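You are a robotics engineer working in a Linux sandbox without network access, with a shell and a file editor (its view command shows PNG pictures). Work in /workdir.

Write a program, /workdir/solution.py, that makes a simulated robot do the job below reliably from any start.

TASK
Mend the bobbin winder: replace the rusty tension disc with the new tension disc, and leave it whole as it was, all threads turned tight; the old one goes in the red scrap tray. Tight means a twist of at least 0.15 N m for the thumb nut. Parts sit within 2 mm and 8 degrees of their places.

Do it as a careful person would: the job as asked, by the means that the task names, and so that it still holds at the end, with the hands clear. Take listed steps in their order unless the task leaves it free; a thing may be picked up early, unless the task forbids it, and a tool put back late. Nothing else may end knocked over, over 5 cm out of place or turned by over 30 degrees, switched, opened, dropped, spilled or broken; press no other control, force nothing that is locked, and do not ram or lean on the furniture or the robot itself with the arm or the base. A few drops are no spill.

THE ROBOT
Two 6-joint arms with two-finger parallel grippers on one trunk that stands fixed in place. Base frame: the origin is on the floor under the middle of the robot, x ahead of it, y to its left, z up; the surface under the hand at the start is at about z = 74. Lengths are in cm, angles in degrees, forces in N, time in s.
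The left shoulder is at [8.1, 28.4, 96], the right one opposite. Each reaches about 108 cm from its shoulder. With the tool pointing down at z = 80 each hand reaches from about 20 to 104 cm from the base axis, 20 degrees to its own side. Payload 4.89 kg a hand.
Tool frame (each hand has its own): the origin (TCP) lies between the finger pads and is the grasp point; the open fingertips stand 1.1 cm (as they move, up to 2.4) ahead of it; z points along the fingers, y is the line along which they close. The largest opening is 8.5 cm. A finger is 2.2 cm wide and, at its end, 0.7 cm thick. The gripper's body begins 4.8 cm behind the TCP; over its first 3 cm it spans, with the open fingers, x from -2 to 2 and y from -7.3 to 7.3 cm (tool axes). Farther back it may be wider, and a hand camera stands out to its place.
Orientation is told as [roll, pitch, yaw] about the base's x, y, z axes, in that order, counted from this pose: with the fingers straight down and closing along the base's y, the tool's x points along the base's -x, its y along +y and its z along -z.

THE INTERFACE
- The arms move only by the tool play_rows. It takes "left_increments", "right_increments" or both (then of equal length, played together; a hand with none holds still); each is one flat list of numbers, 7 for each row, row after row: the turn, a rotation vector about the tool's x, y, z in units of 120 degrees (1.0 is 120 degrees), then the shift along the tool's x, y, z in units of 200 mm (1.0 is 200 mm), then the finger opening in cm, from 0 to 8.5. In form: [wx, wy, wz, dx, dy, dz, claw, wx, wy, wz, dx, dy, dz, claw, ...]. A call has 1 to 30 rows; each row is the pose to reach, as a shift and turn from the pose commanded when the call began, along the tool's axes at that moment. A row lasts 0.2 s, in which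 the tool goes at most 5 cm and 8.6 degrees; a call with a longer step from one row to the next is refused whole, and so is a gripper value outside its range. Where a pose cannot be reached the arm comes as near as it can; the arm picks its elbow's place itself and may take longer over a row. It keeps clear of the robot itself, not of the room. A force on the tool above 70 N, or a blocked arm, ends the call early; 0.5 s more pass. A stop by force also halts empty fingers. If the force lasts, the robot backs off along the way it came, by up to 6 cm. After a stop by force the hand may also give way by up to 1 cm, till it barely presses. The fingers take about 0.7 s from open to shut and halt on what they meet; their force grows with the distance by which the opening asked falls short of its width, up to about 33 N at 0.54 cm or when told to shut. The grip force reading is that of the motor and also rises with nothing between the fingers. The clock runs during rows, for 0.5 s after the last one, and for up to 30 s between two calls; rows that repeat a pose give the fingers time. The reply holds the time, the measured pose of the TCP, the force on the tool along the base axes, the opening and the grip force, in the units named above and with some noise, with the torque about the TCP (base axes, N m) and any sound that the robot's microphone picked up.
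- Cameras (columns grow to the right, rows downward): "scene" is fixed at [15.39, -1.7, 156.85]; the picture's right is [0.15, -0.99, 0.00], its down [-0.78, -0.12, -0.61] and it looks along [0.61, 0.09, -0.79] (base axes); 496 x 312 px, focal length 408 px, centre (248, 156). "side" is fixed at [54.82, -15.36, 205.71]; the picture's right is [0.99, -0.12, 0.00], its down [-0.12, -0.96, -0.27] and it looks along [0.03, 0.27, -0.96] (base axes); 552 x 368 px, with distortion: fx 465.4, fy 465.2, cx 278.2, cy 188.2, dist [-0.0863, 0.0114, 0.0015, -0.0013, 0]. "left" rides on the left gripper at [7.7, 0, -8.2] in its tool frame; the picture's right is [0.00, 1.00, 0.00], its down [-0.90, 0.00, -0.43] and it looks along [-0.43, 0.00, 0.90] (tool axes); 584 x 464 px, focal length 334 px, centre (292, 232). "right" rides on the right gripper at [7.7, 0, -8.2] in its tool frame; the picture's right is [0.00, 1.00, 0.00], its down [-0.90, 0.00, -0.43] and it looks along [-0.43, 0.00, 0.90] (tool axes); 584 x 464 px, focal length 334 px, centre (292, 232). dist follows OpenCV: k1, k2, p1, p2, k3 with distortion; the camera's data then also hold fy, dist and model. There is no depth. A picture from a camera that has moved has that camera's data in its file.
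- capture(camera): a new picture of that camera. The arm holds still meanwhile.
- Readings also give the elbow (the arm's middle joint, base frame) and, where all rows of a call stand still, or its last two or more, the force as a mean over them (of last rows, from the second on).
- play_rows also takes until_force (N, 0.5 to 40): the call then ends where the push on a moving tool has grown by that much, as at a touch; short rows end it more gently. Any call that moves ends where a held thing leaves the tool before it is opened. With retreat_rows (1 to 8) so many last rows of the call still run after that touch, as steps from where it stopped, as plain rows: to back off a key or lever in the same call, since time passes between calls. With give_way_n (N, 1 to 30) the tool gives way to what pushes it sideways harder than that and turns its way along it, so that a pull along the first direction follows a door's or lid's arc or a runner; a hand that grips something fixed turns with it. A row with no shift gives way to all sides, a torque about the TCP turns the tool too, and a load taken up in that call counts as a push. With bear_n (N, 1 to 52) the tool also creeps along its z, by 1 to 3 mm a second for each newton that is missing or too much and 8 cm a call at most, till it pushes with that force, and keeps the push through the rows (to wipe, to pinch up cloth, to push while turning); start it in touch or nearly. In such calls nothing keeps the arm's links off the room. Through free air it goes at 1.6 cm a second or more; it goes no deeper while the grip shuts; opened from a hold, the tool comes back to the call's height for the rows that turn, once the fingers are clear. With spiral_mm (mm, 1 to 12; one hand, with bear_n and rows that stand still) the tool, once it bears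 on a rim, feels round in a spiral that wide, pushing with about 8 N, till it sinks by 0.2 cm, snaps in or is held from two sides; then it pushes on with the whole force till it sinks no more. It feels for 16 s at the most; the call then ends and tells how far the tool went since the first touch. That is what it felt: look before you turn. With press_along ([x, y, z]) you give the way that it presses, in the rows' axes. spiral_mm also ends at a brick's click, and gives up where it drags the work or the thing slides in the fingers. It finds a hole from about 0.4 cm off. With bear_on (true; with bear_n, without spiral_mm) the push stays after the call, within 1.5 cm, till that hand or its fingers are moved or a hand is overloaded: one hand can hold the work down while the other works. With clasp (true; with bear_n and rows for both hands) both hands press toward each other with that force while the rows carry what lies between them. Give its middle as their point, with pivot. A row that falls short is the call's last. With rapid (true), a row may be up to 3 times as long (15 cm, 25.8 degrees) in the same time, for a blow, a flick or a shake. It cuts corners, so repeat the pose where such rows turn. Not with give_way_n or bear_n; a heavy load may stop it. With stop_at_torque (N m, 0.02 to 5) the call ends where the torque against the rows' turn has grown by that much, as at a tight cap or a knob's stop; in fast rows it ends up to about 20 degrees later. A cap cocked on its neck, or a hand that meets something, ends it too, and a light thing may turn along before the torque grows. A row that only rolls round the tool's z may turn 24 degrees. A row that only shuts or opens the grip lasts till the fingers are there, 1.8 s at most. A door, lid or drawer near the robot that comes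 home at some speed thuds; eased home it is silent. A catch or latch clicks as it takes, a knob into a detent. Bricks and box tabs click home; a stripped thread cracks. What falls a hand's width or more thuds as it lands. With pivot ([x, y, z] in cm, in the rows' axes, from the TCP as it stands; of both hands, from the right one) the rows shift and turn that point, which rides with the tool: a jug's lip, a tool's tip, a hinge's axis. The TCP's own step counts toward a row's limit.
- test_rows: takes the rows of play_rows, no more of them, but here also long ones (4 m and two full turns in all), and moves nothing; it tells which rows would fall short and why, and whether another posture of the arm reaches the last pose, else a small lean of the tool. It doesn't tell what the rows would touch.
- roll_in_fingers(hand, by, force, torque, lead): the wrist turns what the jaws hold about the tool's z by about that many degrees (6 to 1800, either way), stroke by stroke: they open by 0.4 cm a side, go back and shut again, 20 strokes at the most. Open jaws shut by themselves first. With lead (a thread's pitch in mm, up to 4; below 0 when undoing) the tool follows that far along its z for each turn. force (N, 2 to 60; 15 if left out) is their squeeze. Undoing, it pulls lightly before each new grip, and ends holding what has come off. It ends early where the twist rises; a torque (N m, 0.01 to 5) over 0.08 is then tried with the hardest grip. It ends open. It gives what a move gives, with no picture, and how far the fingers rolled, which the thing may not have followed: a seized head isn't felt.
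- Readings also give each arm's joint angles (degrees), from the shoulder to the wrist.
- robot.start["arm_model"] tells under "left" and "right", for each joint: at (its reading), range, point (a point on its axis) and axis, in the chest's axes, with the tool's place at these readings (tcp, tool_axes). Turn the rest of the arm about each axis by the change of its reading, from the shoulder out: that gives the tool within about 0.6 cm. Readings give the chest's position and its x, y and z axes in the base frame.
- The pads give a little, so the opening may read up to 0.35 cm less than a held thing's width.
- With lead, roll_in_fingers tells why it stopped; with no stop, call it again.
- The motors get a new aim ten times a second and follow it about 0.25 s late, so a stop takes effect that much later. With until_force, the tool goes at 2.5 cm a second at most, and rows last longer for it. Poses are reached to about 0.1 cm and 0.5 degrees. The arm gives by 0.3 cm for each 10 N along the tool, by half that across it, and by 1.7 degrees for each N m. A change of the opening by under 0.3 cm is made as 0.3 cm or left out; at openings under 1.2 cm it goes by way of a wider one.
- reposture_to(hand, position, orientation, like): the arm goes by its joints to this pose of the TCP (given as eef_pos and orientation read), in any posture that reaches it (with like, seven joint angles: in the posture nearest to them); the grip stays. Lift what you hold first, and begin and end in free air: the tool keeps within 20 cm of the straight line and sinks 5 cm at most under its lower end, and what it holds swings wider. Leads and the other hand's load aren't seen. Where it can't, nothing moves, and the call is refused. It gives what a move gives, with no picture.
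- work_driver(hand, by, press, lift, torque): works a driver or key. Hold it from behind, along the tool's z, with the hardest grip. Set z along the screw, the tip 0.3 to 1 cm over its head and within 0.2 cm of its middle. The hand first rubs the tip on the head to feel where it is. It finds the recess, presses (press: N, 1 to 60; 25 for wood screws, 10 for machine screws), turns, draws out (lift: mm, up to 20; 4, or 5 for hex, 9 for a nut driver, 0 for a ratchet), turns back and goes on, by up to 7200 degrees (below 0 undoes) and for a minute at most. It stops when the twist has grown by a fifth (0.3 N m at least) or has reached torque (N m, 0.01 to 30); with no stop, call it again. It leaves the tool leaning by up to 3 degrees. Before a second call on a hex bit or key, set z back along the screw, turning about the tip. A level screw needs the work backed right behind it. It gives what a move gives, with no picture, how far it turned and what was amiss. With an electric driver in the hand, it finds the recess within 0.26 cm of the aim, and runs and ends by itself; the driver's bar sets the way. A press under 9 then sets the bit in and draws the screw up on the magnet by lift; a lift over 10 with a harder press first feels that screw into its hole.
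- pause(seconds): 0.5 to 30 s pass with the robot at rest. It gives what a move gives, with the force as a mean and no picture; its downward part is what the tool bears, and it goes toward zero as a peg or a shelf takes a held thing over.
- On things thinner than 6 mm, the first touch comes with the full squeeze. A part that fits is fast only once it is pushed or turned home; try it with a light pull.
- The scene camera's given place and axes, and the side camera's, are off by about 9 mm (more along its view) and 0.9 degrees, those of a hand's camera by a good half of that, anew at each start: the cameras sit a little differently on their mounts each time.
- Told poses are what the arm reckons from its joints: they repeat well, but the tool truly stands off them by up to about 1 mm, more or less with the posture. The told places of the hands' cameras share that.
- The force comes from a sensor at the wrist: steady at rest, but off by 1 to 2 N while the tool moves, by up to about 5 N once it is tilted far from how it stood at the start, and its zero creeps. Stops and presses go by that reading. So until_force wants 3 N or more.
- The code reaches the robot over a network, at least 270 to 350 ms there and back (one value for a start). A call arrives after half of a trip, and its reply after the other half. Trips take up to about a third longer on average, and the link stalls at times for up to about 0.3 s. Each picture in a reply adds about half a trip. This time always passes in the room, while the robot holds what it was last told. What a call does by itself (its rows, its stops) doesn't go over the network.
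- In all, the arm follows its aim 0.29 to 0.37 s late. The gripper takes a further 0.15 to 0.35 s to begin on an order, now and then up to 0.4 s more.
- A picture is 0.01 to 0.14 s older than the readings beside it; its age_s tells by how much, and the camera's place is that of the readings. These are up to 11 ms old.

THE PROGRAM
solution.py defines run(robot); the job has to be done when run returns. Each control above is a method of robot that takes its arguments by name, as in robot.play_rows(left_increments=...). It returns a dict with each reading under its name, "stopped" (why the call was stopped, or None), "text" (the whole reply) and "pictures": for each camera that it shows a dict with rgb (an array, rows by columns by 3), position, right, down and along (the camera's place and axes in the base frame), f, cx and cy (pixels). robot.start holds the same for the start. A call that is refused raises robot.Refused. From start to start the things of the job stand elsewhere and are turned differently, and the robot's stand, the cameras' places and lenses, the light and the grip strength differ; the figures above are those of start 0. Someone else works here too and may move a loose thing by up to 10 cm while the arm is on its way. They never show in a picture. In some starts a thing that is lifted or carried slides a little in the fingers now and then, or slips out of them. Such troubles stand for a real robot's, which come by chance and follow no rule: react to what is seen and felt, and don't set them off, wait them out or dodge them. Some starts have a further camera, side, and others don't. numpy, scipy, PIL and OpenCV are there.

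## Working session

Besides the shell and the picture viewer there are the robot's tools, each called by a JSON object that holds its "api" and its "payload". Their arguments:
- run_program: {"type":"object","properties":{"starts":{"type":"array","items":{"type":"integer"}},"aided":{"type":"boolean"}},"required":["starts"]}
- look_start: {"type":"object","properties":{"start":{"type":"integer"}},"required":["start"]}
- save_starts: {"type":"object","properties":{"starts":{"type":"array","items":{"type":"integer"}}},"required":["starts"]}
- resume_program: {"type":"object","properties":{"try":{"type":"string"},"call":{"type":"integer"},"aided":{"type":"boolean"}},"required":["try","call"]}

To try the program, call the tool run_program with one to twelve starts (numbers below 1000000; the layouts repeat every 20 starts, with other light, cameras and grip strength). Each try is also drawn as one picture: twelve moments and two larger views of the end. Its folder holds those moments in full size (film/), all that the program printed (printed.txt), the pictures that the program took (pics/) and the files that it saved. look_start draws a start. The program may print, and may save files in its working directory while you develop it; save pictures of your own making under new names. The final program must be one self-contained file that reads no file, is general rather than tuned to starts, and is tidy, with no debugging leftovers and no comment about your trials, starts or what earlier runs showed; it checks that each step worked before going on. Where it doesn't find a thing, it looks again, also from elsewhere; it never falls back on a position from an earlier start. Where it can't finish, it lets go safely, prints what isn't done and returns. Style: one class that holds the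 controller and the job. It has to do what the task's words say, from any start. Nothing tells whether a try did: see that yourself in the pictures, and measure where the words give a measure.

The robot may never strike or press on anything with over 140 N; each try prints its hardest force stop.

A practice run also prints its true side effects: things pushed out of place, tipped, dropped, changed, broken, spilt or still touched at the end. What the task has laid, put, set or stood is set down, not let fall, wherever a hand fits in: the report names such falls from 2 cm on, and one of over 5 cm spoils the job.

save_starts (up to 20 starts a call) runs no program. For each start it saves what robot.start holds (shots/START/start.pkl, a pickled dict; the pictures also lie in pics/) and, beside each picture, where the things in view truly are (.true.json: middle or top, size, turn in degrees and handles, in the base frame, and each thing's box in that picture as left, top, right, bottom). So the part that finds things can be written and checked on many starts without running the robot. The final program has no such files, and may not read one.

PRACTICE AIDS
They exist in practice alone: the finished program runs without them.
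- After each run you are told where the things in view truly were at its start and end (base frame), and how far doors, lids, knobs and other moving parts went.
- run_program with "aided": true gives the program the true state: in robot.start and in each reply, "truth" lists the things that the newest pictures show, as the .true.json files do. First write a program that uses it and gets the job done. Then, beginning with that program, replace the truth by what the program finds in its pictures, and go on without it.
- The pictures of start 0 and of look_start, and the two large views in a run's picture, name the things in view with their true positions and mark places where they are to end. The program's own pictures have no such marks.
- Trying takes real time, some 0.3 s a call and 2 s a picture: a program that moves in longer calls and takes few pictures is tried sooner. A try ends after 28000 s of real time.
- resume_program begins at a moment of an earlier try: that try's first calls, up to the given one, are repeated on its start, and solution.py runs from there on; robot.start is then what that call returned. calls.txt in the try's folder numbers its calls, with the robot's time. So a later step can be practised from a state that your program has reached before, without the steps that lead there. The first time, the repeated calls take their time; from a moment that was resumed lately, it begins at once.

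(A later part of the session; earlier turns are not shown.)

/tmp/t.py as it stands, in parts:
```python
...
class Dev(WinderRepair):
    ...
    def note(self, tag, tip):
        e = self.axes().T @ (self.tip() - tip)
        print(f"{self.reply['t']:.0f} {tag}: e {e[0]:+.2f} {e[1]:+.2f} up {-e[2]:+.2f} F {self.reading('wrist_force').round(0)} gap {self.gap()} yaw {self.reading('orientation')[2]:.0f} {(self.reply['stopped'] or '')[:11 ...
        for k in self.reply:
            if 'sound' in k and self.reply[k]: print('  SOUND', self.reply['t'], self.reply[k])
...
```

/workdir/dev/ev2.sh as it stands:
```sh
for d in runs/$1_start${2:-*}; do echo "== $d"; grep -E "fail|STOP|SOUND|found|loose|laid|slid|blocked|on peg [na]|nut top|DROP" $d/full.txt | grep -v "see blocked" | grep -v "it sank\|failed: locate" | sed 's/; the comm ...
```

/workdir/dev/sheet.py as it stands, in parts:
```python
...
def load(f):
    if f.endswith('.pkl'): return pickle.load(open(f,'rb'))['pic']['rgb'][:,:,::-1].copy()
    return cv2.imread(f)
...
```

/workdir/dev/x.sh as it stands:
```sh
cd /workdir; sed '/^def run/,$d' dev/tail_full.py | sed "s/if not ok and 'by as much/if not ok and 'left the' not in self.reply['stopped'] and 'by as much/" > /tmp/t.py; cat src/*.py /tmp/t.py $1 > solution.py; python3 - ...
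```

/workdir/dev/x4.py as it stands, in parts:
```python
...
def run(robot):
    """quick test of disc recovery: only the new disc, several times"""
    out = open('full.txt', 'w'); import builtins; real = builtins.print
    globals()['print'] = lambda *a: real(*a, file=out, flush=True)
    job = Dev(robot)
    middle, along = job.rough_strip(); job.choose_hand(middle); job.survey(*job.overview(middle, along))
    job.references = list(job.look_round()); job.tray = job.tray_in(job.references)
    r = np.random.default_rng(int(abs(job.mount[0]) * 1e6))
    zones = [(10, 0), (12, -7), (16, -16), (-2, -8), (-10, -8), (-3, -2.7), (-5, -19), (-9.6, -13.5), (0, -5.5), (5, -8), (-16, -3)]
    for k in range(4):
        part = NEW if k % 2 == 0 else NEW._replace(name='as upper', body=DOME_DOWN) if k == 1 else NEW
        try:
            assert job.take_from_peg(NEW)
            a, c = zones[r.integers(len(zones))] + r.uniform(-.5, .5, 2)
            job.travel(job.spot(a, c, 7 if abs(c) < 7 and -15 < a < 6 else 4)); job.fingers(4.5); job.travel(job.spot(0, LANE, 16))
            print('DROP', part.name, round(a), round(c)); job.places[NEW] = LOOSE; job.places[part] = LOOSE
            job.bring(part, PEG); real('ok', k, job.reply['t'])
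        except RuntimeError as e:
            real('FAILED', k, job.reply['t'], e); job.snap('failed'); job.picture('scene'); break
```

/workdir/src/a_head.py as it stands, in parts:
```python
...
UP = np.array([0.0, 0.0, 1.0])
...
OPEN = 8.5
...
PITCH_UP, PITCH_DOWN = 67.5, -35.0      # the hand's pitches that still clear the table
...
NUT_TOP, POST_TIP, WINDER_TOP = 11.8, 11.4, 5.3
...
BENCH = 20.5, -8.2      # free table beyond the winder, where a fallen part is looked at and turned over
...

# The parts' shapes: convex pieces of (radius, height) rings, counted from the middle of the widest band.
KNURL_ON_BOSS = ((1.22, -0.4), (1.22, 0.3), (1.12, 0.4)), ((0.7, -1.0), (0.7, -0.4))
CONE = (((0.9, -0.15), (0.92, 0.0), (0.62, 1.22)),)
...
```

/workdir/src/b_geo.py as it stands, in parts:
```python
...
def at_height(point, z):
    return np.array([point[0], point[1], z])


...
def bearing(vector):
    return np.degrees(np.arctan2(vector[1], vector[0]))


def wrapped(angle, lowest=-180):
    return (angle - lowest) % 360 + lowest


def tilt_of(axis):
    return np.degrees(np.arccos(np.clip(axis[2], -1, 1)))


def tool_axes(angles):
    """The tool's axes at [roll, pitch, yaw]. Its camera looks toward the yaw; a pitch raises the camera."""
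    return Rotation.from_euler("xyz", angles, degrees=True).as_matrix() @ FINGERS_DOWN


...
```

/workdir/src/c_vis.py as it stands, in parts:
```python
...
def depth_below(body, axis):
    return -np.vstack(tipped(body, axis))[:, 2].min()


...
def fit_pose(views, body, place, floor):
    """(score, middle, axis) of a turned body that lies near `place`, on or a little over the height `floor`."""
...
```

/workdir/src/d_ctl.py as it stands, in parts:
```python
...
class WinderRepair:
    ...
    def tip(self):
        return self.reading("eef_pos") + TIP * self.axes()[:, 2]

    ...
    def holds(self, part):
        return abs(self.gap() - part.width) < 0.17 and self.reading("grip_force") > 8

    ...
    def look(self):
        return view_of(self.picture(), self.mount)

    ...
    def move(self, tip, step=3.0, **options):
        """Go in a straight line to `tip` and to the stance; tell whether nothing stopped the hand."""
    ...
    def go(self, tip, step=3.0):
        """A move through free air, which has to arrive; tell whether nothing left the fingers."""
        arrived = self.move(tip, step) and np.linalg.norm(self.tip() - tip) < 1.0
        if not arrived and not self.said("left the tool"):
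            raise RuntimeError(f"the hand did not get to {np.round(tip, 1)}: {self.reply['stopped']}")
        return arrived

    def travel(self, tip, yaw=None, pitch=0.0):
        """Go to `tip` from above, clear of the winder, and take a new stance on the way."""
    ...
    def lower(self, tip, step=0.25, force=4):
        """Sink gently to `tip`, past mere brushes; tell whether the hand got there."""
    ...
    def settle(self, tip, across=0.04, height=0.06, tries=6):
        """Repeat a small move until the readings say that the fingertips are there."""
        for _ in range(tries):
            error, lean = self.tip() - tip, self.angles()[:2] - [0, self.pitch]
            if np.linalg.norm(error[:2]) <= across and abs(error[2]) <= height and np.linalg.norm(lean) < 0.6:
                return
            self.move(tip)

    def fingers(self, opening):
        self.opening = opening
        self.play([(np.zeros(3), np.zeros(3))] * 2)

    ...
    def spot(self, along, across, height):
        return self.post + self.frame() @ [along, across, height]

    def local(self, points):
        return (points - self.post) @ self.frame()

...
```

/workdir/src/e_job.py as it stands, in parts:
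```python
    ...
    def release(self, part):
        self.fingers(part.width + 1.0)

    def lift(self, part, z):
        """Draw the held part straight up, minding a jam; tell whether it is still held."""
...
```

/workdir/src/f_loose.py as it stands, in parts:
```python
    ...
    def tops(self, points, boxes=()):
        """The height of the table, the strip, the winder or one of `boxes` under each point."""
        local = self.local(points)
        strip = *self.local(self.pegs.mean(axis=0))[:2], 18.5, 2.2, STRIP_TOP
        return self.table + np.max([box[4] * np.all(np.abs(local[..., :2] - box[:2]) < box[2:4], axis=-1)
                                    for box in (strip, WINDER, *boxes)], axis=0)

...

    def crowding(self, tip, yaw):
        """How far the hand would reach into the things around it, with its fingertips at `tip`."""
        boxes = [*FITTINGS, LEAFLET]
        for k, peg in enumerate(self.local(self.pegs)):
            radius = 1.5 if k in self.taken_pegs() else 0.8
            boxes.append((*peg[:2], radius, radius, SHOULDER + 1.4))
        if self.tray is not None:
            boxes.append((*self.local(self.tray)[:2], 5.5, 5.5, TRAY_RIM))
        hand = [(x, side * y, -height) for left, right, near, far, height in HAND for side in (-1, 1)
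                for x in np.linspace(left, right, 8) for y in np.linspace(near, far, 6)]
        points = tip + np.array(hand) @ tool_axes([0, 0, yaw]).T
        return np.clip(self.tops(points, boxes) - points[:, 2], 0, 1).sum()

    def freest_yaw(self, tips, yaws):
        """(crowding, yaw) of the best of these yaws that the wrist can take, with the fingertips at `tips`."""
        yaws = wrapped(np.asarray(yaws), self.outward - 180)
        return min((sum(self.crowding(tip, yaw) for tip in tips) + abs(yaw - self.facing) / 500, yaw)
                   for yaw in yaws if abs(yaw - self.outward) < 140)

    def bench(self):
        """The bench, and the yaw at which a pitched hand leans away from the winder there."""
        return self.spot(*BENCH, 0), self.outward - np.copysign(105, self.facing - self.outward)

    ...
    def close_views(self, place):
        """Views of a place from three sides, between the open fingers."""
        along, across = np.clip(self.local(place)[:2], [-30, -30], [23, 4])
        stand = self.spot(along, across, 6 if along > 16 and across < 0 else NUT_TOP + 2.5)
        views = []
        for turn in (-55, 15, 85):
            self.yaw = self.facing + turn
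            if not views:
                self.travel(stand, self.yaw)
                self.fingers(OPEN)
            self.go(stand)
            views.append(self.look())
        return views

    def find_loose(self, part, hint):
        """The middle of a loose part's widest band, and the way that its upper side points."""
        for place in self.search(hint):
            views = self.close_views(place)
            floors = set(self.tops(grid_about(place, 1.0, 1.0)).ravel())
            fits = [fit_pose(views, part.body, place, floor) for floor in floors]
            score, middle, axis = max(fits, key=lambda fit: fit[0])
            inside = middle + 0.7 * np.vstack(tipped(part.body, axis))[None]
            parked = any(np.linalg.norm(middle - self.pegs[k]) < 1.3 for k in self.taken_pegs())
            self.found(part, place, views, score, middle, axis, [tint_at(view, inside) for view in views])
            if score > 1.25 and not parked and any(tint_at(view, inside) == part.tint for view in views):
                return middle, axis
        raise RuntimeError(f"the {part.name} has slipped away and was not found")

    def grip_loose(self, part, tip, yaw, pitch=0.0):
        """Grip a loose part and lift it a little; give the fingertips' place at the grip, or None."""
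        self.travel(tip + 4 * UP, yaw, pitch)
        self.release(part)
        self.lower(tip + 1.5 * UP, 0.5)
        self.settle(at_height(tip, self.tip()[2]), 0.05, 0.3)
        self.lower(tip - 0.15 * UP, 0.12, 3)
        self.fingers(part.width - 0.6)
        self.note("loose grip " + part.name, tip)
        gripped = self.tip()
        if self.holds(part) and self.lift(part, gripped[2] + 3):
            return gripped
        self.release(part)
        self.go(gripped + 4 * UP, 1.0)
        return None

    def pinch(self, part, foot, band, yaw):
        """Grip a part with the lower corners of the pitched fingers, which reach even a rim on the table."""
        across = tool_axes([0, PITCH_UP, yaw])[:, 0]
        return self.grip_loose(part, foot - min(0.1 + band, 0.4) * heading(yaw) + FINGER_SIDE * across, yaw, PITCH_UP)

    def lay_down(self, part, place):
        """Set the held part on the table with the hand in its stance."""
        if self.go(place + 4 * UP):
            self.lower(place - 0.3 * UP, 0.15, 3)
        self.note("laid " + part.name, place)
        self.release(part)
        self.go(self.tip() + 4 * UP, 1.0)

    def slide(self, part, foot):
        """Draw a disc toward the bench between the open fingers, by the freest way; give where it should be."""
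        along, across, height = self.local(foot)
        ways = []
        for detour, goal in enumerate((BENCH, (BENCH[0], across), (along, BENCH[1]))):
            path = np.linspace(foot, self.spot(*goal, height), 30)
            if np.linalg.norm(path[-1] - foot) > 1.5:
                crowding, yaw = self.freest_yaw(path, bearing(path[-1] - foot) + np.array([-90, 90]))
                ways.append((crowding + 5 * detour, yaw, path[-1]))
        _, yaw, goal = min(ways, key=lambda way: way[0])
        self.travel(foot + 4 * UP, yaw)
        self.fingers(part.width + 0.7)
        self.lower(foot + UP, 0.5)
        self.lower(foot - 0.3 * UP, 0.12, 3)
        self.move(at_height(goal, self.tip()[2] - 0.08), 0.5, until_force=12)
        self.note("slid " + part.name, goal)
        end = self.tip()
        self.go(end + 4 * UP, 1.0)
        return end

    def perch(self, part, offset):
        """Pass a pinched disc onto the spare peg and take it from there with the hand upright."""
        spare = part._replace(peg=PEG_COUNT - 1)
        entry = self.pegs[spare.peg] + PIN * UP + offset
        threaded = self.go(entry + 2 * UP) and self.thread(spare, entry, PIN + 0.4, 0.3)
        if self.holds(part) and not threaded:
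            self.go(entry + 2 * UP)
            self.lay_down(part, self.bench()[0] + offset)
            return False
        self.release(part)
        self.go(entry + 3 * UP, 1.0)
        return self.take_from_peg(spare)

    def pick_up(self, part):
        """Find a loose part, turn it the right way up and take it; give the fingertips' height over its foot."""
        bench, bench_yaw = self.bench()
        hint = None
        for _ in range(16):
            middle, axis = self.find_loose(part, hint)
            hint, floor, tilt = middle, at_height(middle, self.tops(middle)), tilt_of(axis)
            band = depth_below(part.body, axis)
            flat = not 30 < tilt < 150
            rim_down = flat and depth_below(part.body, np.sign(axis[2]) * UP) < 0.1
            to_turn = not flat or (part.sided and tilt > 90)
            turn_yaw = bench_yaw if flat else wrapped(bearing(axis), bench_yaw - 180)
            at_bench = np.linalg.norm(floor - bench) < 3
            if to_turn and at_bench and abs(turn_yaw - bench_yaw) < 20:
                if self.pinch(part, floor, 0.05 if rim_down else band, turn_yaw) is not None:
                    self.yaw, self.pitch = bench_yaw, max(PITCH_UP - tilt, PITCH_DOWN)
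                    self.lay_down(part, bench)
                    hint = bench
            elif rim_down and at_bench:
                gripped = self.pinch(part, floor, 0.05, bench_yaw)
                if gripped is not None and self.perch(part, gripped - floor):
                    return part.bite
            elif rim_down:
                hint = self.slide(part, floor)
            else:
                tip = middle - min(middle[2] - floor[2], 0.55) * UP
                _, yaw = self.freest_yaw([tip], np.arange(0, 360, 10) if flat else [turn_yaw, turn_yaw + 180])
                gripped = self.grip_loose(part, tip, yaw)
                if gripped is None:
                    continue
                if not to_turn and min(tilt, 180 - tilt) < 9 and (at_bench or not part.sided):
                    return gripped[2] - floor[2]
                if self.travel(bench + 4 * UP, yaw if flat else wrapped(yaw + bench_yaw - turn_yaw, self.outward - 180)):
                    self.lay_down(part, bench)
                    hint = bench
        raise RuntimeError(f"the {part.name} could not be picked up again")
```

```bash
cd /workdir; sh dev/ev2.sh 035 '*' 118 | awk '/^==/{n=0} n++<34'; for s in 2 7; do python3 -c "
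import json,numpy as np
from scipy.spatial.transform import Rotation as R
J=json.load(open('runs/035_start$s/log.json'))['log'][-1];print(np.round(J['tip'],1),R.from_matrix(np.array(J['axes'])@np.diag([-1,1,-1])).as_euler('xyz',degrees=True).round())"; tail -12 runs/035_start$s/calls.txt | tr '\n' ';'; done
```

```text
== runs/035_start0
DROP new disc -16 -3
154 found#1 new disc: [-14.   -3.1   1.3] tilt 122 az 94 s 1.29 sss [('tensi', 113)]
181 loose grip new disc: e -0.08 +0.05 up +4.60 F [-2.  0.  4.] gap 2.05 yaw -131 
198 found#2 new disc: [-13.9  -3.    1.3] tilt 69 az -91 s 1.47 sss [('tensi', 113)]
220 loose grip new disc: e -0.02 +0.07 up +4.63 F [-0.  0.  2.] gap 1.96 yaw 44 
240 found#3 new disc: [-14.   -3.    1.3] tilt 120 az 89 s 1.39 sss [('tensi', 113)]
262 loose grip new disc: e -0.05 +0.03 up +4.56 F [-1.  1.  2.] gap 2.07 yaw 44 
282 found#4 new disc: [-13.9  -3.1   1.5] tilt 70 az -91 s 1.52 sss [('tensi', 113)]
304 loose grip new disc: e -0.03 +0.00 up +4.38 F [-2.  0.  2.] gap 2.0 yaw 44 
324 found#5 new disc: [-13.9  -3.1   1.4] tilt 68 az -89 s 1.55 sss [('tensi', 113)]
350 loose grip new disc: e +0.03 -0.05 up +4.45 F [-1.  0.  3.] gap 2.05 yaw -133 
367 found#6 new disc: [-13.9  -3.    1.4] tilt 68 az -91 s 1.53 sss [('tensi', 113)]
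389 loose grip new disc: e +0.03 -0.03 up +4.52 F [ 0. -1.  1.] gap 1.96 yaw 44 
409 found#7 new disc: [-13.9  -3.1   1.4] tilt 68 az -89 s 1.56 sss [('tensi', 113)]
434 loose grip new disc: e -0.04 -0.05 up +4.48 F [-0. -0.  0.] gap 1.96 yaw -133  1 (left hand): the held thing left 
451 found#8 new disc: [-13.9  -3.    1.4] tilt 70 az -91 s 1.49 sss [('tensi', 113)]
478 loose grip new disc: e -0.12 +0.01 up +4.49 F [-1. -1.  2.] gap 2.0 yaw 44 
498 found#9 new disc: [-13.9  -3.    1.4] tilt 68 az -89 s 1.48 sss [('tensi', 113)]
526 loose grip new disc: e +0.06 +0.08 up +4.47 F [ 0. -2.  2.] gap 2.0 yaw -134 
543 found#10 new disc: [-13.9  -3.    1.4] tilt 68 az -91 s 1.53 sss [('tensi', 113)]
568 loose grip new disc: e +0.01 -0.05 up +4.49 F [ 1. -2.  2.] gap 2.0 yaw 44 
587 found#11 new disc: [-13.9  -3.1   1.4] tilt 68 az -89 s 1.48 sss [('tensi', 113)]
613 loose grip new disc: e -0.01 +0.03 up +4.45 F [-1.  0.  3.] gap 2.0 yaw -133 
630 found#12 new disc: [-13.9  -3.    1.5] tilt 68 az -91 s 1.52 sss [('tensi', 113)]
654 loose grip new disc: e +0.01 -0.05 up +4.44 F [ 1. -1.  2.] gap 2.0 yaw 44 
674 found#13 new disc: [-13.9  -3.1   1.4] tilt 70 az -91 s 1.42 sss [('tensi', 113)]
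698 loose grip new disc: e +0.01 +0.01 up +4.45 F [-2.  1.  2.] gap 1.96 yaw 44 
718 found#14 new disc: [-13.6  -3.4   1.4] tilt 75 az 92 s 1.36 sss [('tensi', 113)]
744 loose grip new disc: e +0.05 +0.03 up +4.45 F [ 0. -1.  3.] gap 2.05 yaw -133 
761 found#15 new disc: [-14.   -3.    1.4] tilt 120 az 86 s 1.39 sss [('tensi', 113)]
786 loose grip new disc: e -0.00 -0.04 up +4.52 F [-1.  0.  3.] gap 2.05 yaw 41 
805 found#16 new disc: [-13.9  -3.1   1.5] tilt 69 az -91 s 1.49 sss [('tensi', 113)]
827 loose grip new disc: e -0.04 -0.03 up +4.44 F [-1. -1.  3.] gap 2.05 yaw 45 
== runs/035_start10
DROP new disc -10 -8
156 found#1 new disc: [-10.   -8.3   0.4] tilt 10 az -108 s 1.78 sss [('tensi', 180)]
195 slid new disc: e -0.05 -0.04 up +0.03 F [-2. -3.  9.] gap 3.36 yaw -46 
210 found#2 new disc: [19.9 -8.1  0.2] tilt 2 az -135 s 1.80 sss [('tensi', 180)]
238 loose grip new disc: e +0.06 -0.01 up -0.02 F [ 0. -0. -2.] gap 2.56 yaw 97 
    see on peg new disc [('tensi', 75.9, 180)]
DROP as upper -2 -8
396 found#3 as upper: [-1.8 -5.3  1.2] tilt 105 az -176 s 2.04 sss []
416 loose grip as upper: e +0.01 +0.07 up +4.66 F [0. 1. 2.] gap 2.0 yaw -41 
434 found#4 as upper: [-3.6 -5.3  1.3] tilt 75 az 0 s 1.87 sss []
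457 loose grip as upper: e -0.03 -0.02 up +4.58 F [-1.  0.  3.] gap 2.03 yaw -45 
475 found#5 as upper: [-3.8 -5.2  1.2] tilt 75 az 0 s 1.90 sss []
499 loose grip as upper: e -0.05 +0.02 up +4.64 F [-1.  0.  3.] gap 2.0 yaw -45 
516 found#6 as upper: [-3.8 -5.3  1.4] tilt 75 az 0 s 1.99 sss []
545 loose grip as upper: e -0.02 +0.07 up +4.47 F [0. 1. 2.] gap 2.03 yaw -44 
562 found#7 as upper: [-5.3 -5.3  1.4] tilt 73 az 0 s 1.96 sss []
590 loose grip as upper: e -0.06 -0.08 up +4.47 F [-2. -0.  2.] gap 2.03 yaw -45 
608 found#8 as upper: [-5.9 -5.3  1.4] tilt 75 az 3 s 1.96 sss []
633 loose grip as upper: e +0.01 -0.03 up +4.50 F [-2.  0.  2.] gap 2.0 yaw -42 
651 found#9 as upper: [-6.8 -5.3  1.3] tilt 75 az 3 s 1.93 sss []
675 loose grip as upper: e +0.04 +0.01 up +4.56 F [-0.  1.  2.] gap 2.0 yaw -42 
693 found#10 as upper: [-6.8 -5.3  1.3] tilt 75 az 3 s 1.97 sss []
715 loose grip as upper: e +0.00 -0.03 up +4.54 F [-2. -1.  2.] gap 2.0 yaw -42 
733 found#11 as upper: [-7.3 -5.2  1.2] tilt 75 az 3 s 1.96 sss []
762 loose grip as upper: e -0.02 -0.06 up +4.64 F [-1. -0.  2.] gap 2.0 yaw -42 
779 found#12 as upper: [-8.  -5.2  1.2] tilt 75 az 0 s 2.04 sss []
802 loose grip as upper: e -0.03 -0.03 up +4.66 F [-2.  0.  2.] gap 1.95 yaw -45 
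820 found#13 as upper: [-7.9 -5.2  1.2] tilt 75 az 3 s 2.03 sss []
845 loose grip as upper: e -0.02 -0.02 up +4.67 F [-1. -1.  2.] gap 1.95 yaw -42 
863 found#14 as upper: [-8.4 -5.2  1.2] tilt 73 az 0 s 2.01 sss []
887 loose grip as upper: e -0.02 -0.07 up +4.69 F [-2. -1.  2.] gap 1.95 yaw -45 
905 found#15 as upper: [-7.9 -5.2  1.2] tilt 75 az 0 s 2.03 sss []
932 loose grip as upper: e -0.01 -0.01 up +4.65 F [-1.  0.  2.] gap 2.0 yaw -44 
== runs/035_start12
  STOP 118.1 [ 54.4 -35.6  78.7] 2.61  5 (right hand): the force on the tool passed its limit at 71 N (the readings ar
    see failed [('tensi', 79.3, 180)]
== runs/035_start2
DROP new disc -2 -8
141 found#1 new disc: [-2.5 -8.4  0.3] tilt 2 az -90 s 1.67 sss [('tensi', 180)]
172 slid new disc: e -0.01 +0.02 up +0.06 F [-4. -0. 10.] gap 3.39 yaw -91 
187 found#2 new disc: [19.8 -8.4  0.2] tilt 2 az -180 s 1.78 sss [('tensi', 180)]
212 loose grip new disc: e +0.24 -0.04 up +0.16 F [-1.  2.  5.] gap 1.84 yaw 99 
    see failed [('tensi', 74.2, 180)]
== runs/035_start3
DROP new disc -3 -2
152 found#1 new disc: [-2.6 -2.4  5.5] tilt 2 az -135 s 1.84 sss []
187 slid new disc: e +0.03 +0.02 up -0.13 F [-0. -0.  0.] gap 3.35 yaw -31 
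202 found#2 new disc: [19.8 -9.9  1.4] tilt 65 az 89 s 0.33 sss []
248 found#3 new disc: [ 9.  -4.1  0.3] tilt 178 az 45 s 2.20 sss [('tensi', 0)]
272 loose grip new disc: e -0.01 -0.04 up +0.02 F [-0. -0.  3.] gap 2.6 yaw -50 
292 laid new disc: e -0.01 -0.05 up +0.04 F [-1. -0.  1.] gap 2.6 yaw -50  3 
308 found#4 new disc: [20.4 -8.2  0.4] tilt 180 az 45 s 1.85 sss [('tensi', 0)]
334 loose grip new disc: e +0.03 -0.05 up -0.02 F [3. 1. 1.] gap 2.52 yaw 89 
349 laid new disc: e -0.37 +0.02 up +0.54 F [1. 1. 2.] gap 2.52 yaw 89  3 
374 found#5 new disc: [19.6 -8.1  0.2] tilt 2 az -135 s 1.78 sss [('tensi', 180)]
397 loose grip new disc: e +0.02 -0.03 up +0.03 F [2. 0. 7.] gap 2.52 yaw 89 
    see on peg new disc [('tensi', 75.9, 180)]
DROP as upper 10 0
544 found#6 as upper: [15.6  0.1  0.2] tilt 178 az 45 s 1.67 sss [('tensi', 180)]
567 slid as upper: e -0.08 -0.07 up +0.17 F [-1. -2.  7.] gap 3.35 yaw 14 
583 found#7 as upper: [20.3 -7.4  0.2] tilt 178 az 45 s 1.77 sss [('tensi', 180)]
608 loose grip as upper: e +0.01 -0.03 up +0.04 F [0. 0. 8.] gap 2.6 yaw 89 
623 laid as upper: e -0.43 -0.02 up +0.51 F [0. 1. 2.] gap 2.6 yaw 90  3 
647 found#8 as upper: [20.5 -8.1  0.4] tilt 2 az 45 s 1.90 sss [('tensi', 0)]
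670 loose grip as upper: e -0.02 +0.03 up -0.00 F [-1.  1.  5.] gap 2.56 yaw -50 
    see on peg as upper [('tensi', 75.8, 0)]
DROP new disc -9 -13
764 found#9 new disc: [ -9.2 -13.    1.2] tilt 178 az 135 s 2.68 sss [('tensi', 0)]
790 loose grip new disc: e +0.02 +0.04 up +0.02 F [-1.  1.  6.] gap 2.56 yaw -110 
812 laid new disc: e +0.04 +0.04 up +0.03 F [1. 1. 1.] gap 2.56 yaw -110  3 
827 found#10 new disc: [20.6 -8.1  0.4] tilt 178 az -135 s 1.88 sss [('tensi', 0)]
852 loose grip new disc: e +0.01 -0.00 up +0.06 F [2. 2. 7.] gap 2.56 yaw 89 
868 laid new disc: e -0.34 -0.00 up +0.54 F [0. 2. 2.] gap 2.56 yaw 90  3 
892 found#11 new disc: [19.9 -7.7  0.2] tilt 2 az -135 s 1.78 sss [('tensi', 180)]
926 loose grip new disc: e +0.09 +0.02 up -0.00 F [2. 1. 4.] gap 2.52 yaw 89 
952 found#12 new disc: [20.1 -7.5  0.2] tilt 2 az -135 s 1.77 sss [('tensi', 180)]
977 loose grip new disc: e +0.02 -0.01 up +0.07 F [3. 1. 1.] gap 2.52 yaw 89 
== runs/035_start7
DROP new disc -16 -3
152 found#1 new disc: [-16.4  -3.3   0.2] tilt 2 az -135 s 1.61 sss [('tensi', 180)]
174 slid new disc: e -0.06 +0.03 up +0.28 F [ 0. -1.  3.] gap 3.27 yaw 45 
191 found#2 new disc: [-16.3  -5.6   0.9] tilt 133 az -22 s 1.28 sss [('tensi', 180)]
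222 loose grip new disc: e +0.05 +0.09 up +3.08 F [ 0. -1.  0.] gap 2.05 yaw -66 
239 found#3 new disc: [-16.4  -5.2   0.2] tilt 2 az -135 s 1.62 sss [('tensi', 180)]
264 slid new disc: e +0.02 +0.12 up +0.07 F [ 1. -2.  5.] gap 3.35 yaw -135 
278 found#4 new disc: [-16.4  -7.6   0.3] tilt 2 az -135 s 1.74 sss [('tensi', 180)]
316 slid new disc: e -0.09 -0.01 up +0.17 F [-4. -2. 12.] gap 3.33 yaw -44 
331 found#5 new disc: [19.8 -7.7  0.2] tilt 2 az -135 s 1.71 sss [('tensi', 180)]
355 loose grip new disc: e +0.04 -0.06 up +0.05 F [-2.  2.  6.] gap 2.55 yaw 87 
    see failed [('tensi', 74.2, 180)]
[ 79.1 -26.4  80.3] [-1. 58. 66.]
104 204.8 s play_rows;105 208.7 s play_rows;106 210.3 s play_rows;107 212.0 s play_rows;108 214.1 s play_rows;109 216.0 s play_rows;110 218.0 s play_rows;111 219.1 s play_rows;112 220.3 s play_rows;113 221.4 s play_rows;114 221.7 s capture;115 222.1 s capture;[78.1 26.4 82.1] [-0. 46. 27.]
176 345.0 s play_rows;177 347.4 s play_rows;178 351.3 s play_rows;179 352.9 s play_rows;180 354.8 s play_rows;181 356.1 s play_rows;182 357.8 s play_rows;183 359.7 s play_rows;184 362.2 s play_rows;185 363.4 s play_rows;186 363.7 s capture;187 364.2 s capture;
```

```bash
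cd /workdir
python3 - <<'E'
p='/workdir/src/a_head.py'; s=open(p).read()
s=s.replace('''
# The parts' shapes''','''
# Ways to hold a loose part, as (pitch, shift of the fingers to one side): all but the first spare a wall beside it.
HOLDS = (0, 0.0), (0, 0.7), (0, -0.7), (20, -0.85), (-20, 0.85)

# The parts' shapes''')
open(p,'w').write(s)

p='/workdir/src/f_loose.py'; s=open(p).read()
s=s.replace('''    def crowding(self, tip, yaw):
        """How far the hand would reach into the things around it, with its fingertips at `tip`."""''','''    def crowding(self, tips, axes):
        """How far the hand would reach into the things around it, with its fingertips at each of `tips`."""''')
s=s.replace("points = tip + np.array(hand) @ tool_axes([0, 0, yaw]).T","points = tips[:, None] + np.array(hand) @ axes.T")
s=s.replace("self.tops(points, boxes) - points[:, 2], 0, 1)","self.tops(points, boxes) - points[..., 2], 0, 1)")
old=s[s.index('    def freest_yaw'):s.index('    def bench(')]
s=s.replace(old,'''    def freest_hold(self, path, yaws, depth, holds=HOLDS):
        """(cost, fingertips' offset, yaw, pitch) of the hold that leaves the hand freest along a part's path."""
        options = []
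        for yaw in wrapped(np.array(yaws), self.outward - 180):
            for pitch, aside in holds if abs(yaw - self.outward) < 140 else ():
                axes = tool_axes([0, pitch, yaw])
                offset = axes @ [aside, 0, depth]
                bother = abs(aside) + abs(pitch) / 20 + abs(yaw - self.facing) / 500
                options.append((self.crowding(path + offset, axes) + bother, offset, yaw, pitch))
        return min(options, key=lambda option: option[0])

''')
old=s[s.index('        views = []\n        for turn in (-55'):s.index('    def find_loose')]
s=s.replace(old,'''        self.travel(stand, self.facing - 55)
        self.fingers(OPEN)
        views = []
        for turn in (-55, 15, 85):
            self.yaw = self.facing + turn
            self.go(stand)
            views.append(self.look())
        return views

''')
s=s.replace('''"""The middle of a loose part's widest band, and the way that its upper side points."""''','''"""The middle of a loose part's widest band, the way that its upper side points, and the point below it."""''')
s=s.replace('''            fits = [fit_pose(views, part.body, place, floor) for floor in floors]
            score, middle, axis = max(fits, key=lambda fit: fit[0])
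''','''            fits = [(*fit_pose(views, part.body, place, floor), floor) for floor in floors]
            score, middle, axis, floor = max(fits, key=lambda fit: fit[0])
''')
s=s.replace("                return middle, axis\n","                return middle, axis, at_height(middle, floor)\n")
old=s[s.index('    def grip_loose'):s.index('    def pinch')]
s=s.replace(old,'''    def reach_for(self, tip, yaw, pitch, opening):
        """Feel down to `tip` with the fingers open, at last along their own line; tell whether they got near."""
        start = tip + 0.8 * UP - 5 * tool_axes([0, pitch, yaw])[:, 2]
        self.travel(at_height(start, self.table + NUT_TOP + 3), yaw, pitch)
        self.fingers(opening)
        if not (self.lower(start, 0.5) and self.lower(tip + 0.8 * UP, 0.3)):
            return False
        self.settle(tip + 0.8 * UP, 0.05, 0.3, 3)
        self.lower(tip - 0.15 * UP, 0.12, 3)
        return True

    def grip_loose(self, part, tip, yaw, pitch):
        """Grip a loose part and lift it a little; give the fingertips' place at the grip, or None."""
        if self.reach_for(tip, yaw, pitch, part.width + 1.0):
            self.fingers(part.width - 0.6)
        self.note("loose grip " + part.name, tip)
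        gripped = self.tip()
        if self.holds(part) and self.lift(part, gripped[2] + 3):
            return gripped
        self.release(part)
        self.go(self.tip() + 3 * UP, 1.0)
        return None

''')
old=s[s.index('    def slide('):s.index('    def perch')]
s=s.replace(old,'''    def slide(self, part, foot):
        """Draw a disc toward the bench between the open fingers, by the freest way; give where it should be."""
        along, across, height = self.local(foot)
        ways = []
        for detour, goal in enumerate((BENCH, (BENCH[0], across), (along, BENCH[1]))):
            path = np.linspace(foot, self.spot(*goal, height), 30)
            if np.linalg.norm(path[-1] - foot) > 1.5:
                course = bearing(path[-1] - foot)
                cost, offset, yaw, _ = self.freest_hold(path, (course - 90, course + 90), 0.0, HOLDS[:3])
                ways.append((cost + 5 * detour, offset, yaw, path[-1]))
        _, offset, yaw, goal = min(ways, key=lambda way: way[0])
        if self.reach_for(foot + offset, yaw, 0, part.width + 0.7):
            self.move(at_height(goal + offset, self.tip()[2] - 0.05), 0.5, until_force=12)
        self.note("slid " + part.name, goal)
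        end = self.tip() - offset
        self.go(self.tip() + 3 * UP, 1.0)
        return end

''')
old=s[s.index('    def pick_up'):]
s=s.replace(old,'''    def pick_up(self, part):
        """Find a loose part, turn it the right way up and take it; give the fingertips' height over its foot."""
        bench, bench_yaw = self.bench()
        hint = None
        for _ in range(16):
            middle, axis, foot = self.find_loose(part, hint)
            hint, tilt = middle, tilt_of(axis)
            flat = not 30 < tilt < 150
            band = depth_below(part.body, np.sign(axis[2]) * UP if flat else axis)
            rim_down = band < 0.1
            to_turn = not flat or (part.sided and tilt > 90)
            turn_yaw = bench_yaw if flat else wrapped(bearing(axis), bench_yaw - 180)
            at_bench = np.linalg.norm(foot - bench) < 3
            if to_turn and at_bench and abs(turn_yaw - bench_yaw) < 20:
                if self.pinch(part, foot, band, turn_yaw) is not None:
                    self.yaw, self.pitch = bench_yaw, max(PITCH_UP - tilt, PITCH_DOWN)
                    hint = self.lay_down(part, bench)
            elif rim_down and at_bench:
                gripped = self.pinch(part, foot, band, bench_yaw)
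                if gripped is not None and self.perch(part, gripped - foot):
                    return part.bite
            elif rim_down:
                hint = self.slide(part, foot)
            else:
                yaws = np.arange(0, 360, 10) if flat else (turn_yaw, turn_yaw + 180)
                _, offset, yaw, pitch = self.freest_hold(middle[None], yaws, min(middle[2] - foot[2], 0.5))
                gripped = self.grip_loose(part, middle + offset, yaw, pitch)
                if gripped is None:
                    continue
                square = np.linalg.norm(offset[:2]) < 0.1 and min(tilt, 180 - tilt) < 9
                if square and not to_turn and (at_bench or not part.sided):
                    return gripped[2] - foot[2]
                if self.travel(bench + 4 * UP, wrapped(yaw + bench_yaw - turn_yaw, self.outward - 180), pitch):
                    hint = self.lay_down(part, bench)
        raise RuntimeError(f"the {part.name} could not be picked up again")
''')
s=s.replace('''        """Set the held part on the table with the hand in its stance."""''','''        """Set the held part on the table with the hand in its stance; give that place."""''')
s=s.replace('''        self.go(self.tip() + 4 * UP, 1.0)

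    def slide''','''        self.go(self.tip() + 4 * UP, 1.0)
        return place

    def slide''')
open(p,'w').write(s)
p='/workdir/dev/x4.py'; s=open(p).read()
s=s.replace("-15 < a < 6","-18 < a < 7")
open(p,'w').write(s)
E
sh dev/x.sh dev/x4.py
```

```text
(no output)
```

{"api": "run_program", "payload": {"starts": [12,10,2,0,7,19], "aided": true}}

```text
start 12: the program ran to its end; ended at 1992 s after 885 calls; force stops 0; side effects: none; picture: runs/036_start12/film.png
truly, at the start (base frame, cm): tension disc middle [48.2, -25.5, 75.9], turned 180.0 degrees; tension disc middle [69.8, -39.0, 82.0], turned 180.0 degrees; brass washer middle [69.8, -39.0, 82.8], turned 180.0 degrees; tension spring middle [69.8, -39.0, 83.7], turned 180.0 degrees; thumb nut middle [69.8, -39.0, 85.1], turned 180.0 degrees; rusty tension disc middle [69.8, -39.0, 81.7], turned 180.0 degrees; red scrap tray top [46.6, -36.8, 74.4], turned -106.0 degrees; winder leaflet middle [62.8, -64.5, 87.3], turned 161.0 degrees; scrap tray middle [46.6, -36.8, 75.2], turned 164.0 degrees
truly, at the end (base frame, cm): tension disc middle [77.3, -39.1, 74.2], turned 167.0 degrees; thumb nut middle [69.8, -39.0, 85.1], turned -180.0 degrees; red scrap tray top [46.6, -36.8, 74.4], turned -106.0 degrees; plastic bobbin middle [115.5, -52.0, 74.4], turned 172.0 degrees; bobbin case middle [115.5, -57.8, 74.7], turned -175.0 degrees; plastic bobbin middle [120.7, -52.0, 74.4], turned 176.0 degrees; bobbin case middle [121.1, -57.8, 74.7], turned 172.0 degrees; hemming foot middle [115.5, -64.5, 75.2], turned -175.0 degrees; winder leaflet middle [62.8, -64.5, 87.3], turned 161.0 degrees; scrap tray middle [46.6, -36.8, 75.2], turned 164.0 degrees
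ok 0 430.4
FAILED 1 1990.4 the as upper could not be picked up again

start 10: the program ran to its end; ended at 1761 s after 793 calls; force stops 0; side effects: none; picture: runs/036_start10/film.png
truly, at the start (base frame, cm): tension disc middle [55.6, 12.5, 75.9], turned -135.0 degrees; tension disc middle [80.5, 18.2, 82.0], turned -135.0 degrees; brass washer middle [80.5, 18.2, 82.8], turned -135.0 degrees; tension spring middle [80.5, 18.2, 83.7], turned -135.0 degrees; thumb nut middle [80.5, 18.2, 85.1], turned -135.0 degrees; rusty tension disc middle [80.5, 18.2, 81.7], turned -135.0 degrees; red scrap tray top [64.6, -0.3, 74.4], turned -33.0 degrees; scrap tray middle [64.6, -0.3, 75.2], turned -123.0 degrees
truly, at the end (base frame, cm): tension disc middle [55.6, 12.6, 75.9], turned -120.0 degrees; tension disc middle [80.5, 18.2, 82.0], turned -135.0 degrees; brass washer middle [80.5, 18.2, 82.8], turned -135.0 degrees; thumb nut middle [80.5, 18.2, 85.1], turned -135.0 degrees; red scrap tray top [64.6, -0.3, 74.4], turned -33.0 degrees; scrap tray middle [64.6, -0.3, 75.2], turned -123.0 degrees; winder leaflet middle [91.9, -7.7, 87.3], turned -129.0 degrees
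ok 0 530.7
ok 1 776.4
ok 2 1212.7
ok 3 1759.8

start 2: the program ran to its end; ended at 100 s after 55 calls; force stops 1, the hardest at 70 N; side effects: mend disc is still touched; picture: runs/036_start2/film.png
truly, at the start (base frame, cm): tension disc middle [38.2, -20.5, 75.9], turned 180.0 degrees; tension disc middle [59.8, -34.0, 82.0], turned 180.0 degrees; brass washer middle [59.8, -34.0, 82.8], turned 180.0 degrees; tension spring middle [59.8, -34.0, 83.7], turned 180.0 degrees; thumb nut middle [59.8, -34.0, 85.1], turned 180.0 degrees; rusty tension disc middle [59.8, -34.0, 81.7], turned 180.0 degrees; red scrap tray top [33.3, -37.9, 74.4], turned -79.0 degrees; winder leaflet middle [58.5, -60.7, 87.3], turned 176.0 degrees; scrap tray middle [33.3, -37.9, 75.2], turned -169.0 degrees
truly, at the end (base frame, cm): tension disc middle [56.4, -31.8, 81.8], turned 180.0 degrees; tension disc middle [59.8, -34.0, 82.0], turned 180.0 degrees; felt washer middle [59.8, -34.0, 82.4], turned 180.0 degrees; brass washer middle [59.8, -34.0, 82.8], turned 180.0 degrees; tension spring middle [59.8, -34.0, 83.7], turned 180.0 degrees; thumb nut middle [59.8, -34.0, 85.1], turned 180.0 degrees; rusty tension disc middle [59.8, -34.0, 81.7], turned 180.0 degrees; red scrap tray top [33.3, -37.9, 74.4], turned -79.0 degrees; scrap tray middle [33.3, -37.9, 75.2], turned -169.0 degrees; winder leaflet middle [58.5, -60.7, 87.3], turned 176.0 degrees
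FAILED 0 99.4 the hand did not get to [ 56.3 -31.7  81. ]: stopped in row 4 (right hand): the force on the tool passed its limit at 70 N (the readings are from after the stop); the commanded pose is now the measured one

start 0: the program ran to its end; ended at 1319 s after 609 calls; force stops 0; side effects: none; picture: runs/036_start0/film.png
truly, at the start (base frame, cm): tension disc middle [48.6, 5.5, 75.9], turned -135.0 degrees; tension disc middle [73.4, 11.2, 82.0], turned -135.0 degrees; brass washer middle [73.4, 11.2, 82.8], turned -135.0 degrees; tension spring middle [73.4, 11.2, 83.7], turned -135.0 degrees; thumb nut middle [73.4, 11.2, 85.1], turned -135.0 degrees; rusty tension disc middle [73.4, 11.2, 81.7], turned -135.0 degrees; red scrap tray top [54.0, -3.3, 74.4], turned -29.0 degrees; winder leaflet middle [78.3, -7.7, 87.3], turned -134.0 degrees; scrap tray middle [54.0, -3.3, 75.2], turned -119.0 degrees
truly, at the end (base frame, cm): tension disc middle [48.7, 5.5, 75.9], turned -6.0 degrees; thumb nut middle [73.4, 11.2, 85.1], turned -135.0 degrees; red scrap tray top [54.0, -3.3, 74.4], turned -29.0 degrees; scrap tray middle [54.0, -3.3, 75.2], turned -119.0 degrees; winder leaflet middle [78.3, -7.7, 87.3], turned -134.0 degrees
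ok 0 324.4
ok 1 672.3
ok 2 992.0
ok 3 1317.9

start 7: the program ran to its end; ended at 1812 s after 854 calls; force stops 0; side effects: none; picture: runs/036_start7/film.png
truly, at the start (base frame, cm): tension disc middle [45.0, 1.9, 75.9], turned -135.0 degrees; tension disc middle [69.9, 7.6, 82.0], turned -135.0 degrees; felt washer middle [69.9, 7.6, 82.4], turned -135.0 degrees; brass washer middle [69.9, 7.6, 82.8], turned -135.0 degrees; tension spring middle [69.9, 7.6, 83.7], turned -135.0 degrees; thumb nut middle [69.9, 7.6, 85.1], turned -135.0 degrees; rusty tension disc middle [69.9, 7.6, 81.7], turned -135.0 degrees; red scrap tray top [49.7, -8.8, 74.4], turned -56.0 degrees; winder leaflet middle [75.0, -12.9, 87.3], turned -133.0 degrees; scrap tray middle [49.7, -8.8, 75.2], turned -146.0 degrees
truly, at the end (base frame, cm): tension disc middle [44.9, 1.9, 75.9], turned 73.0 degrees; tension disc middle [69.9, 7.6, 82.0], turned -135.0 degrees; felt washer middle [69.9, 7.6, 82.4], turned -135.0 degrees; brass washer middle [69.9, 7.6, 82.8], turned -135.0 degrees; tension spring middle [69.9, 7.6, 83.7], turned -135.0 degrees; thumb nut middle [69.9, 7.6, 85.1], turned -135.0 degrees; rusty tension disc middle [69.9, 7.6, 81.7], turned -135.0 degrees; red scrap tray top [49.7, -8.8, 74.4], turned -56.0 degrees; scrap tray middle [49.7, -8.8, 75.2], turned -146.0 degrees; winder leaflet middle [75.0, -12.9, 87.3], turned -133.0 degrees
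ok 0 713.8
ok 1 1116.9
ok 2 1431.7
ok 3 1810.6

start 19: the program ran to its end; ended at 1331 s after 603 calls; force stops 0; side effects: none; picture: runs/036_start19/film.png
truly, at the start (base frame, cm): tension disc middle [48.2, -25.5, 75.9], turned 180.0 degrees; tension disc middle [69.8, -39.0, 82.0], turned 180.0 degrees; brass washer middle [69.8, -39.0, 82.8], turned 180.0 degrees; tension spring middle [69.8, -39.0, 83.7], turned 180.0 degrees; thumb nut middle [69.8, -39.0, 85.1], turned 180.0 degrees; rusty tension disc middle [69.8, -39.0, 81.7], turned 180.0 degrees; red scrap tray top [46.8, -42.0, 74.4], turned -99.0 degrees; scrap tray middle [46.8, -42.0, 75.2], turned 171.0 degrees; winder leaflet middle [67.7, -61.5, 87.3], turned 175.0 degrees
truly, at the end (base frame, cm): tension disc middle [48.2, -25.4, 75.9], turned 46.0 degrees; tension disc middle [69.8, -39.0, 82.0], turned 180.0 degrees; brass washer middle [69.8, -39.0, 82.8], turned 180.0 degrees; tension spring middle [69.8, -39.0, 83.7], turned -180.0 degrees; thumb nut middle [69.8, -39.0, 85.1], turned 180.0 degrees; rusty tension disc middle [69.8, -39.0, 81.7], turned 180.0 degrees; red scrap tray top [46.8, -42.0, 74.4], turned -99.0 degrees; scrap tray middle [46.8, -42.0, 75.2], turned 171.0 degrees; winder leaflet middle [67.7, -61.5, 87.3], turned 175.0 degrees
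ok 0 395.7
ok 1 667.5
ok 2 999.1
ok 3 1330.3
```

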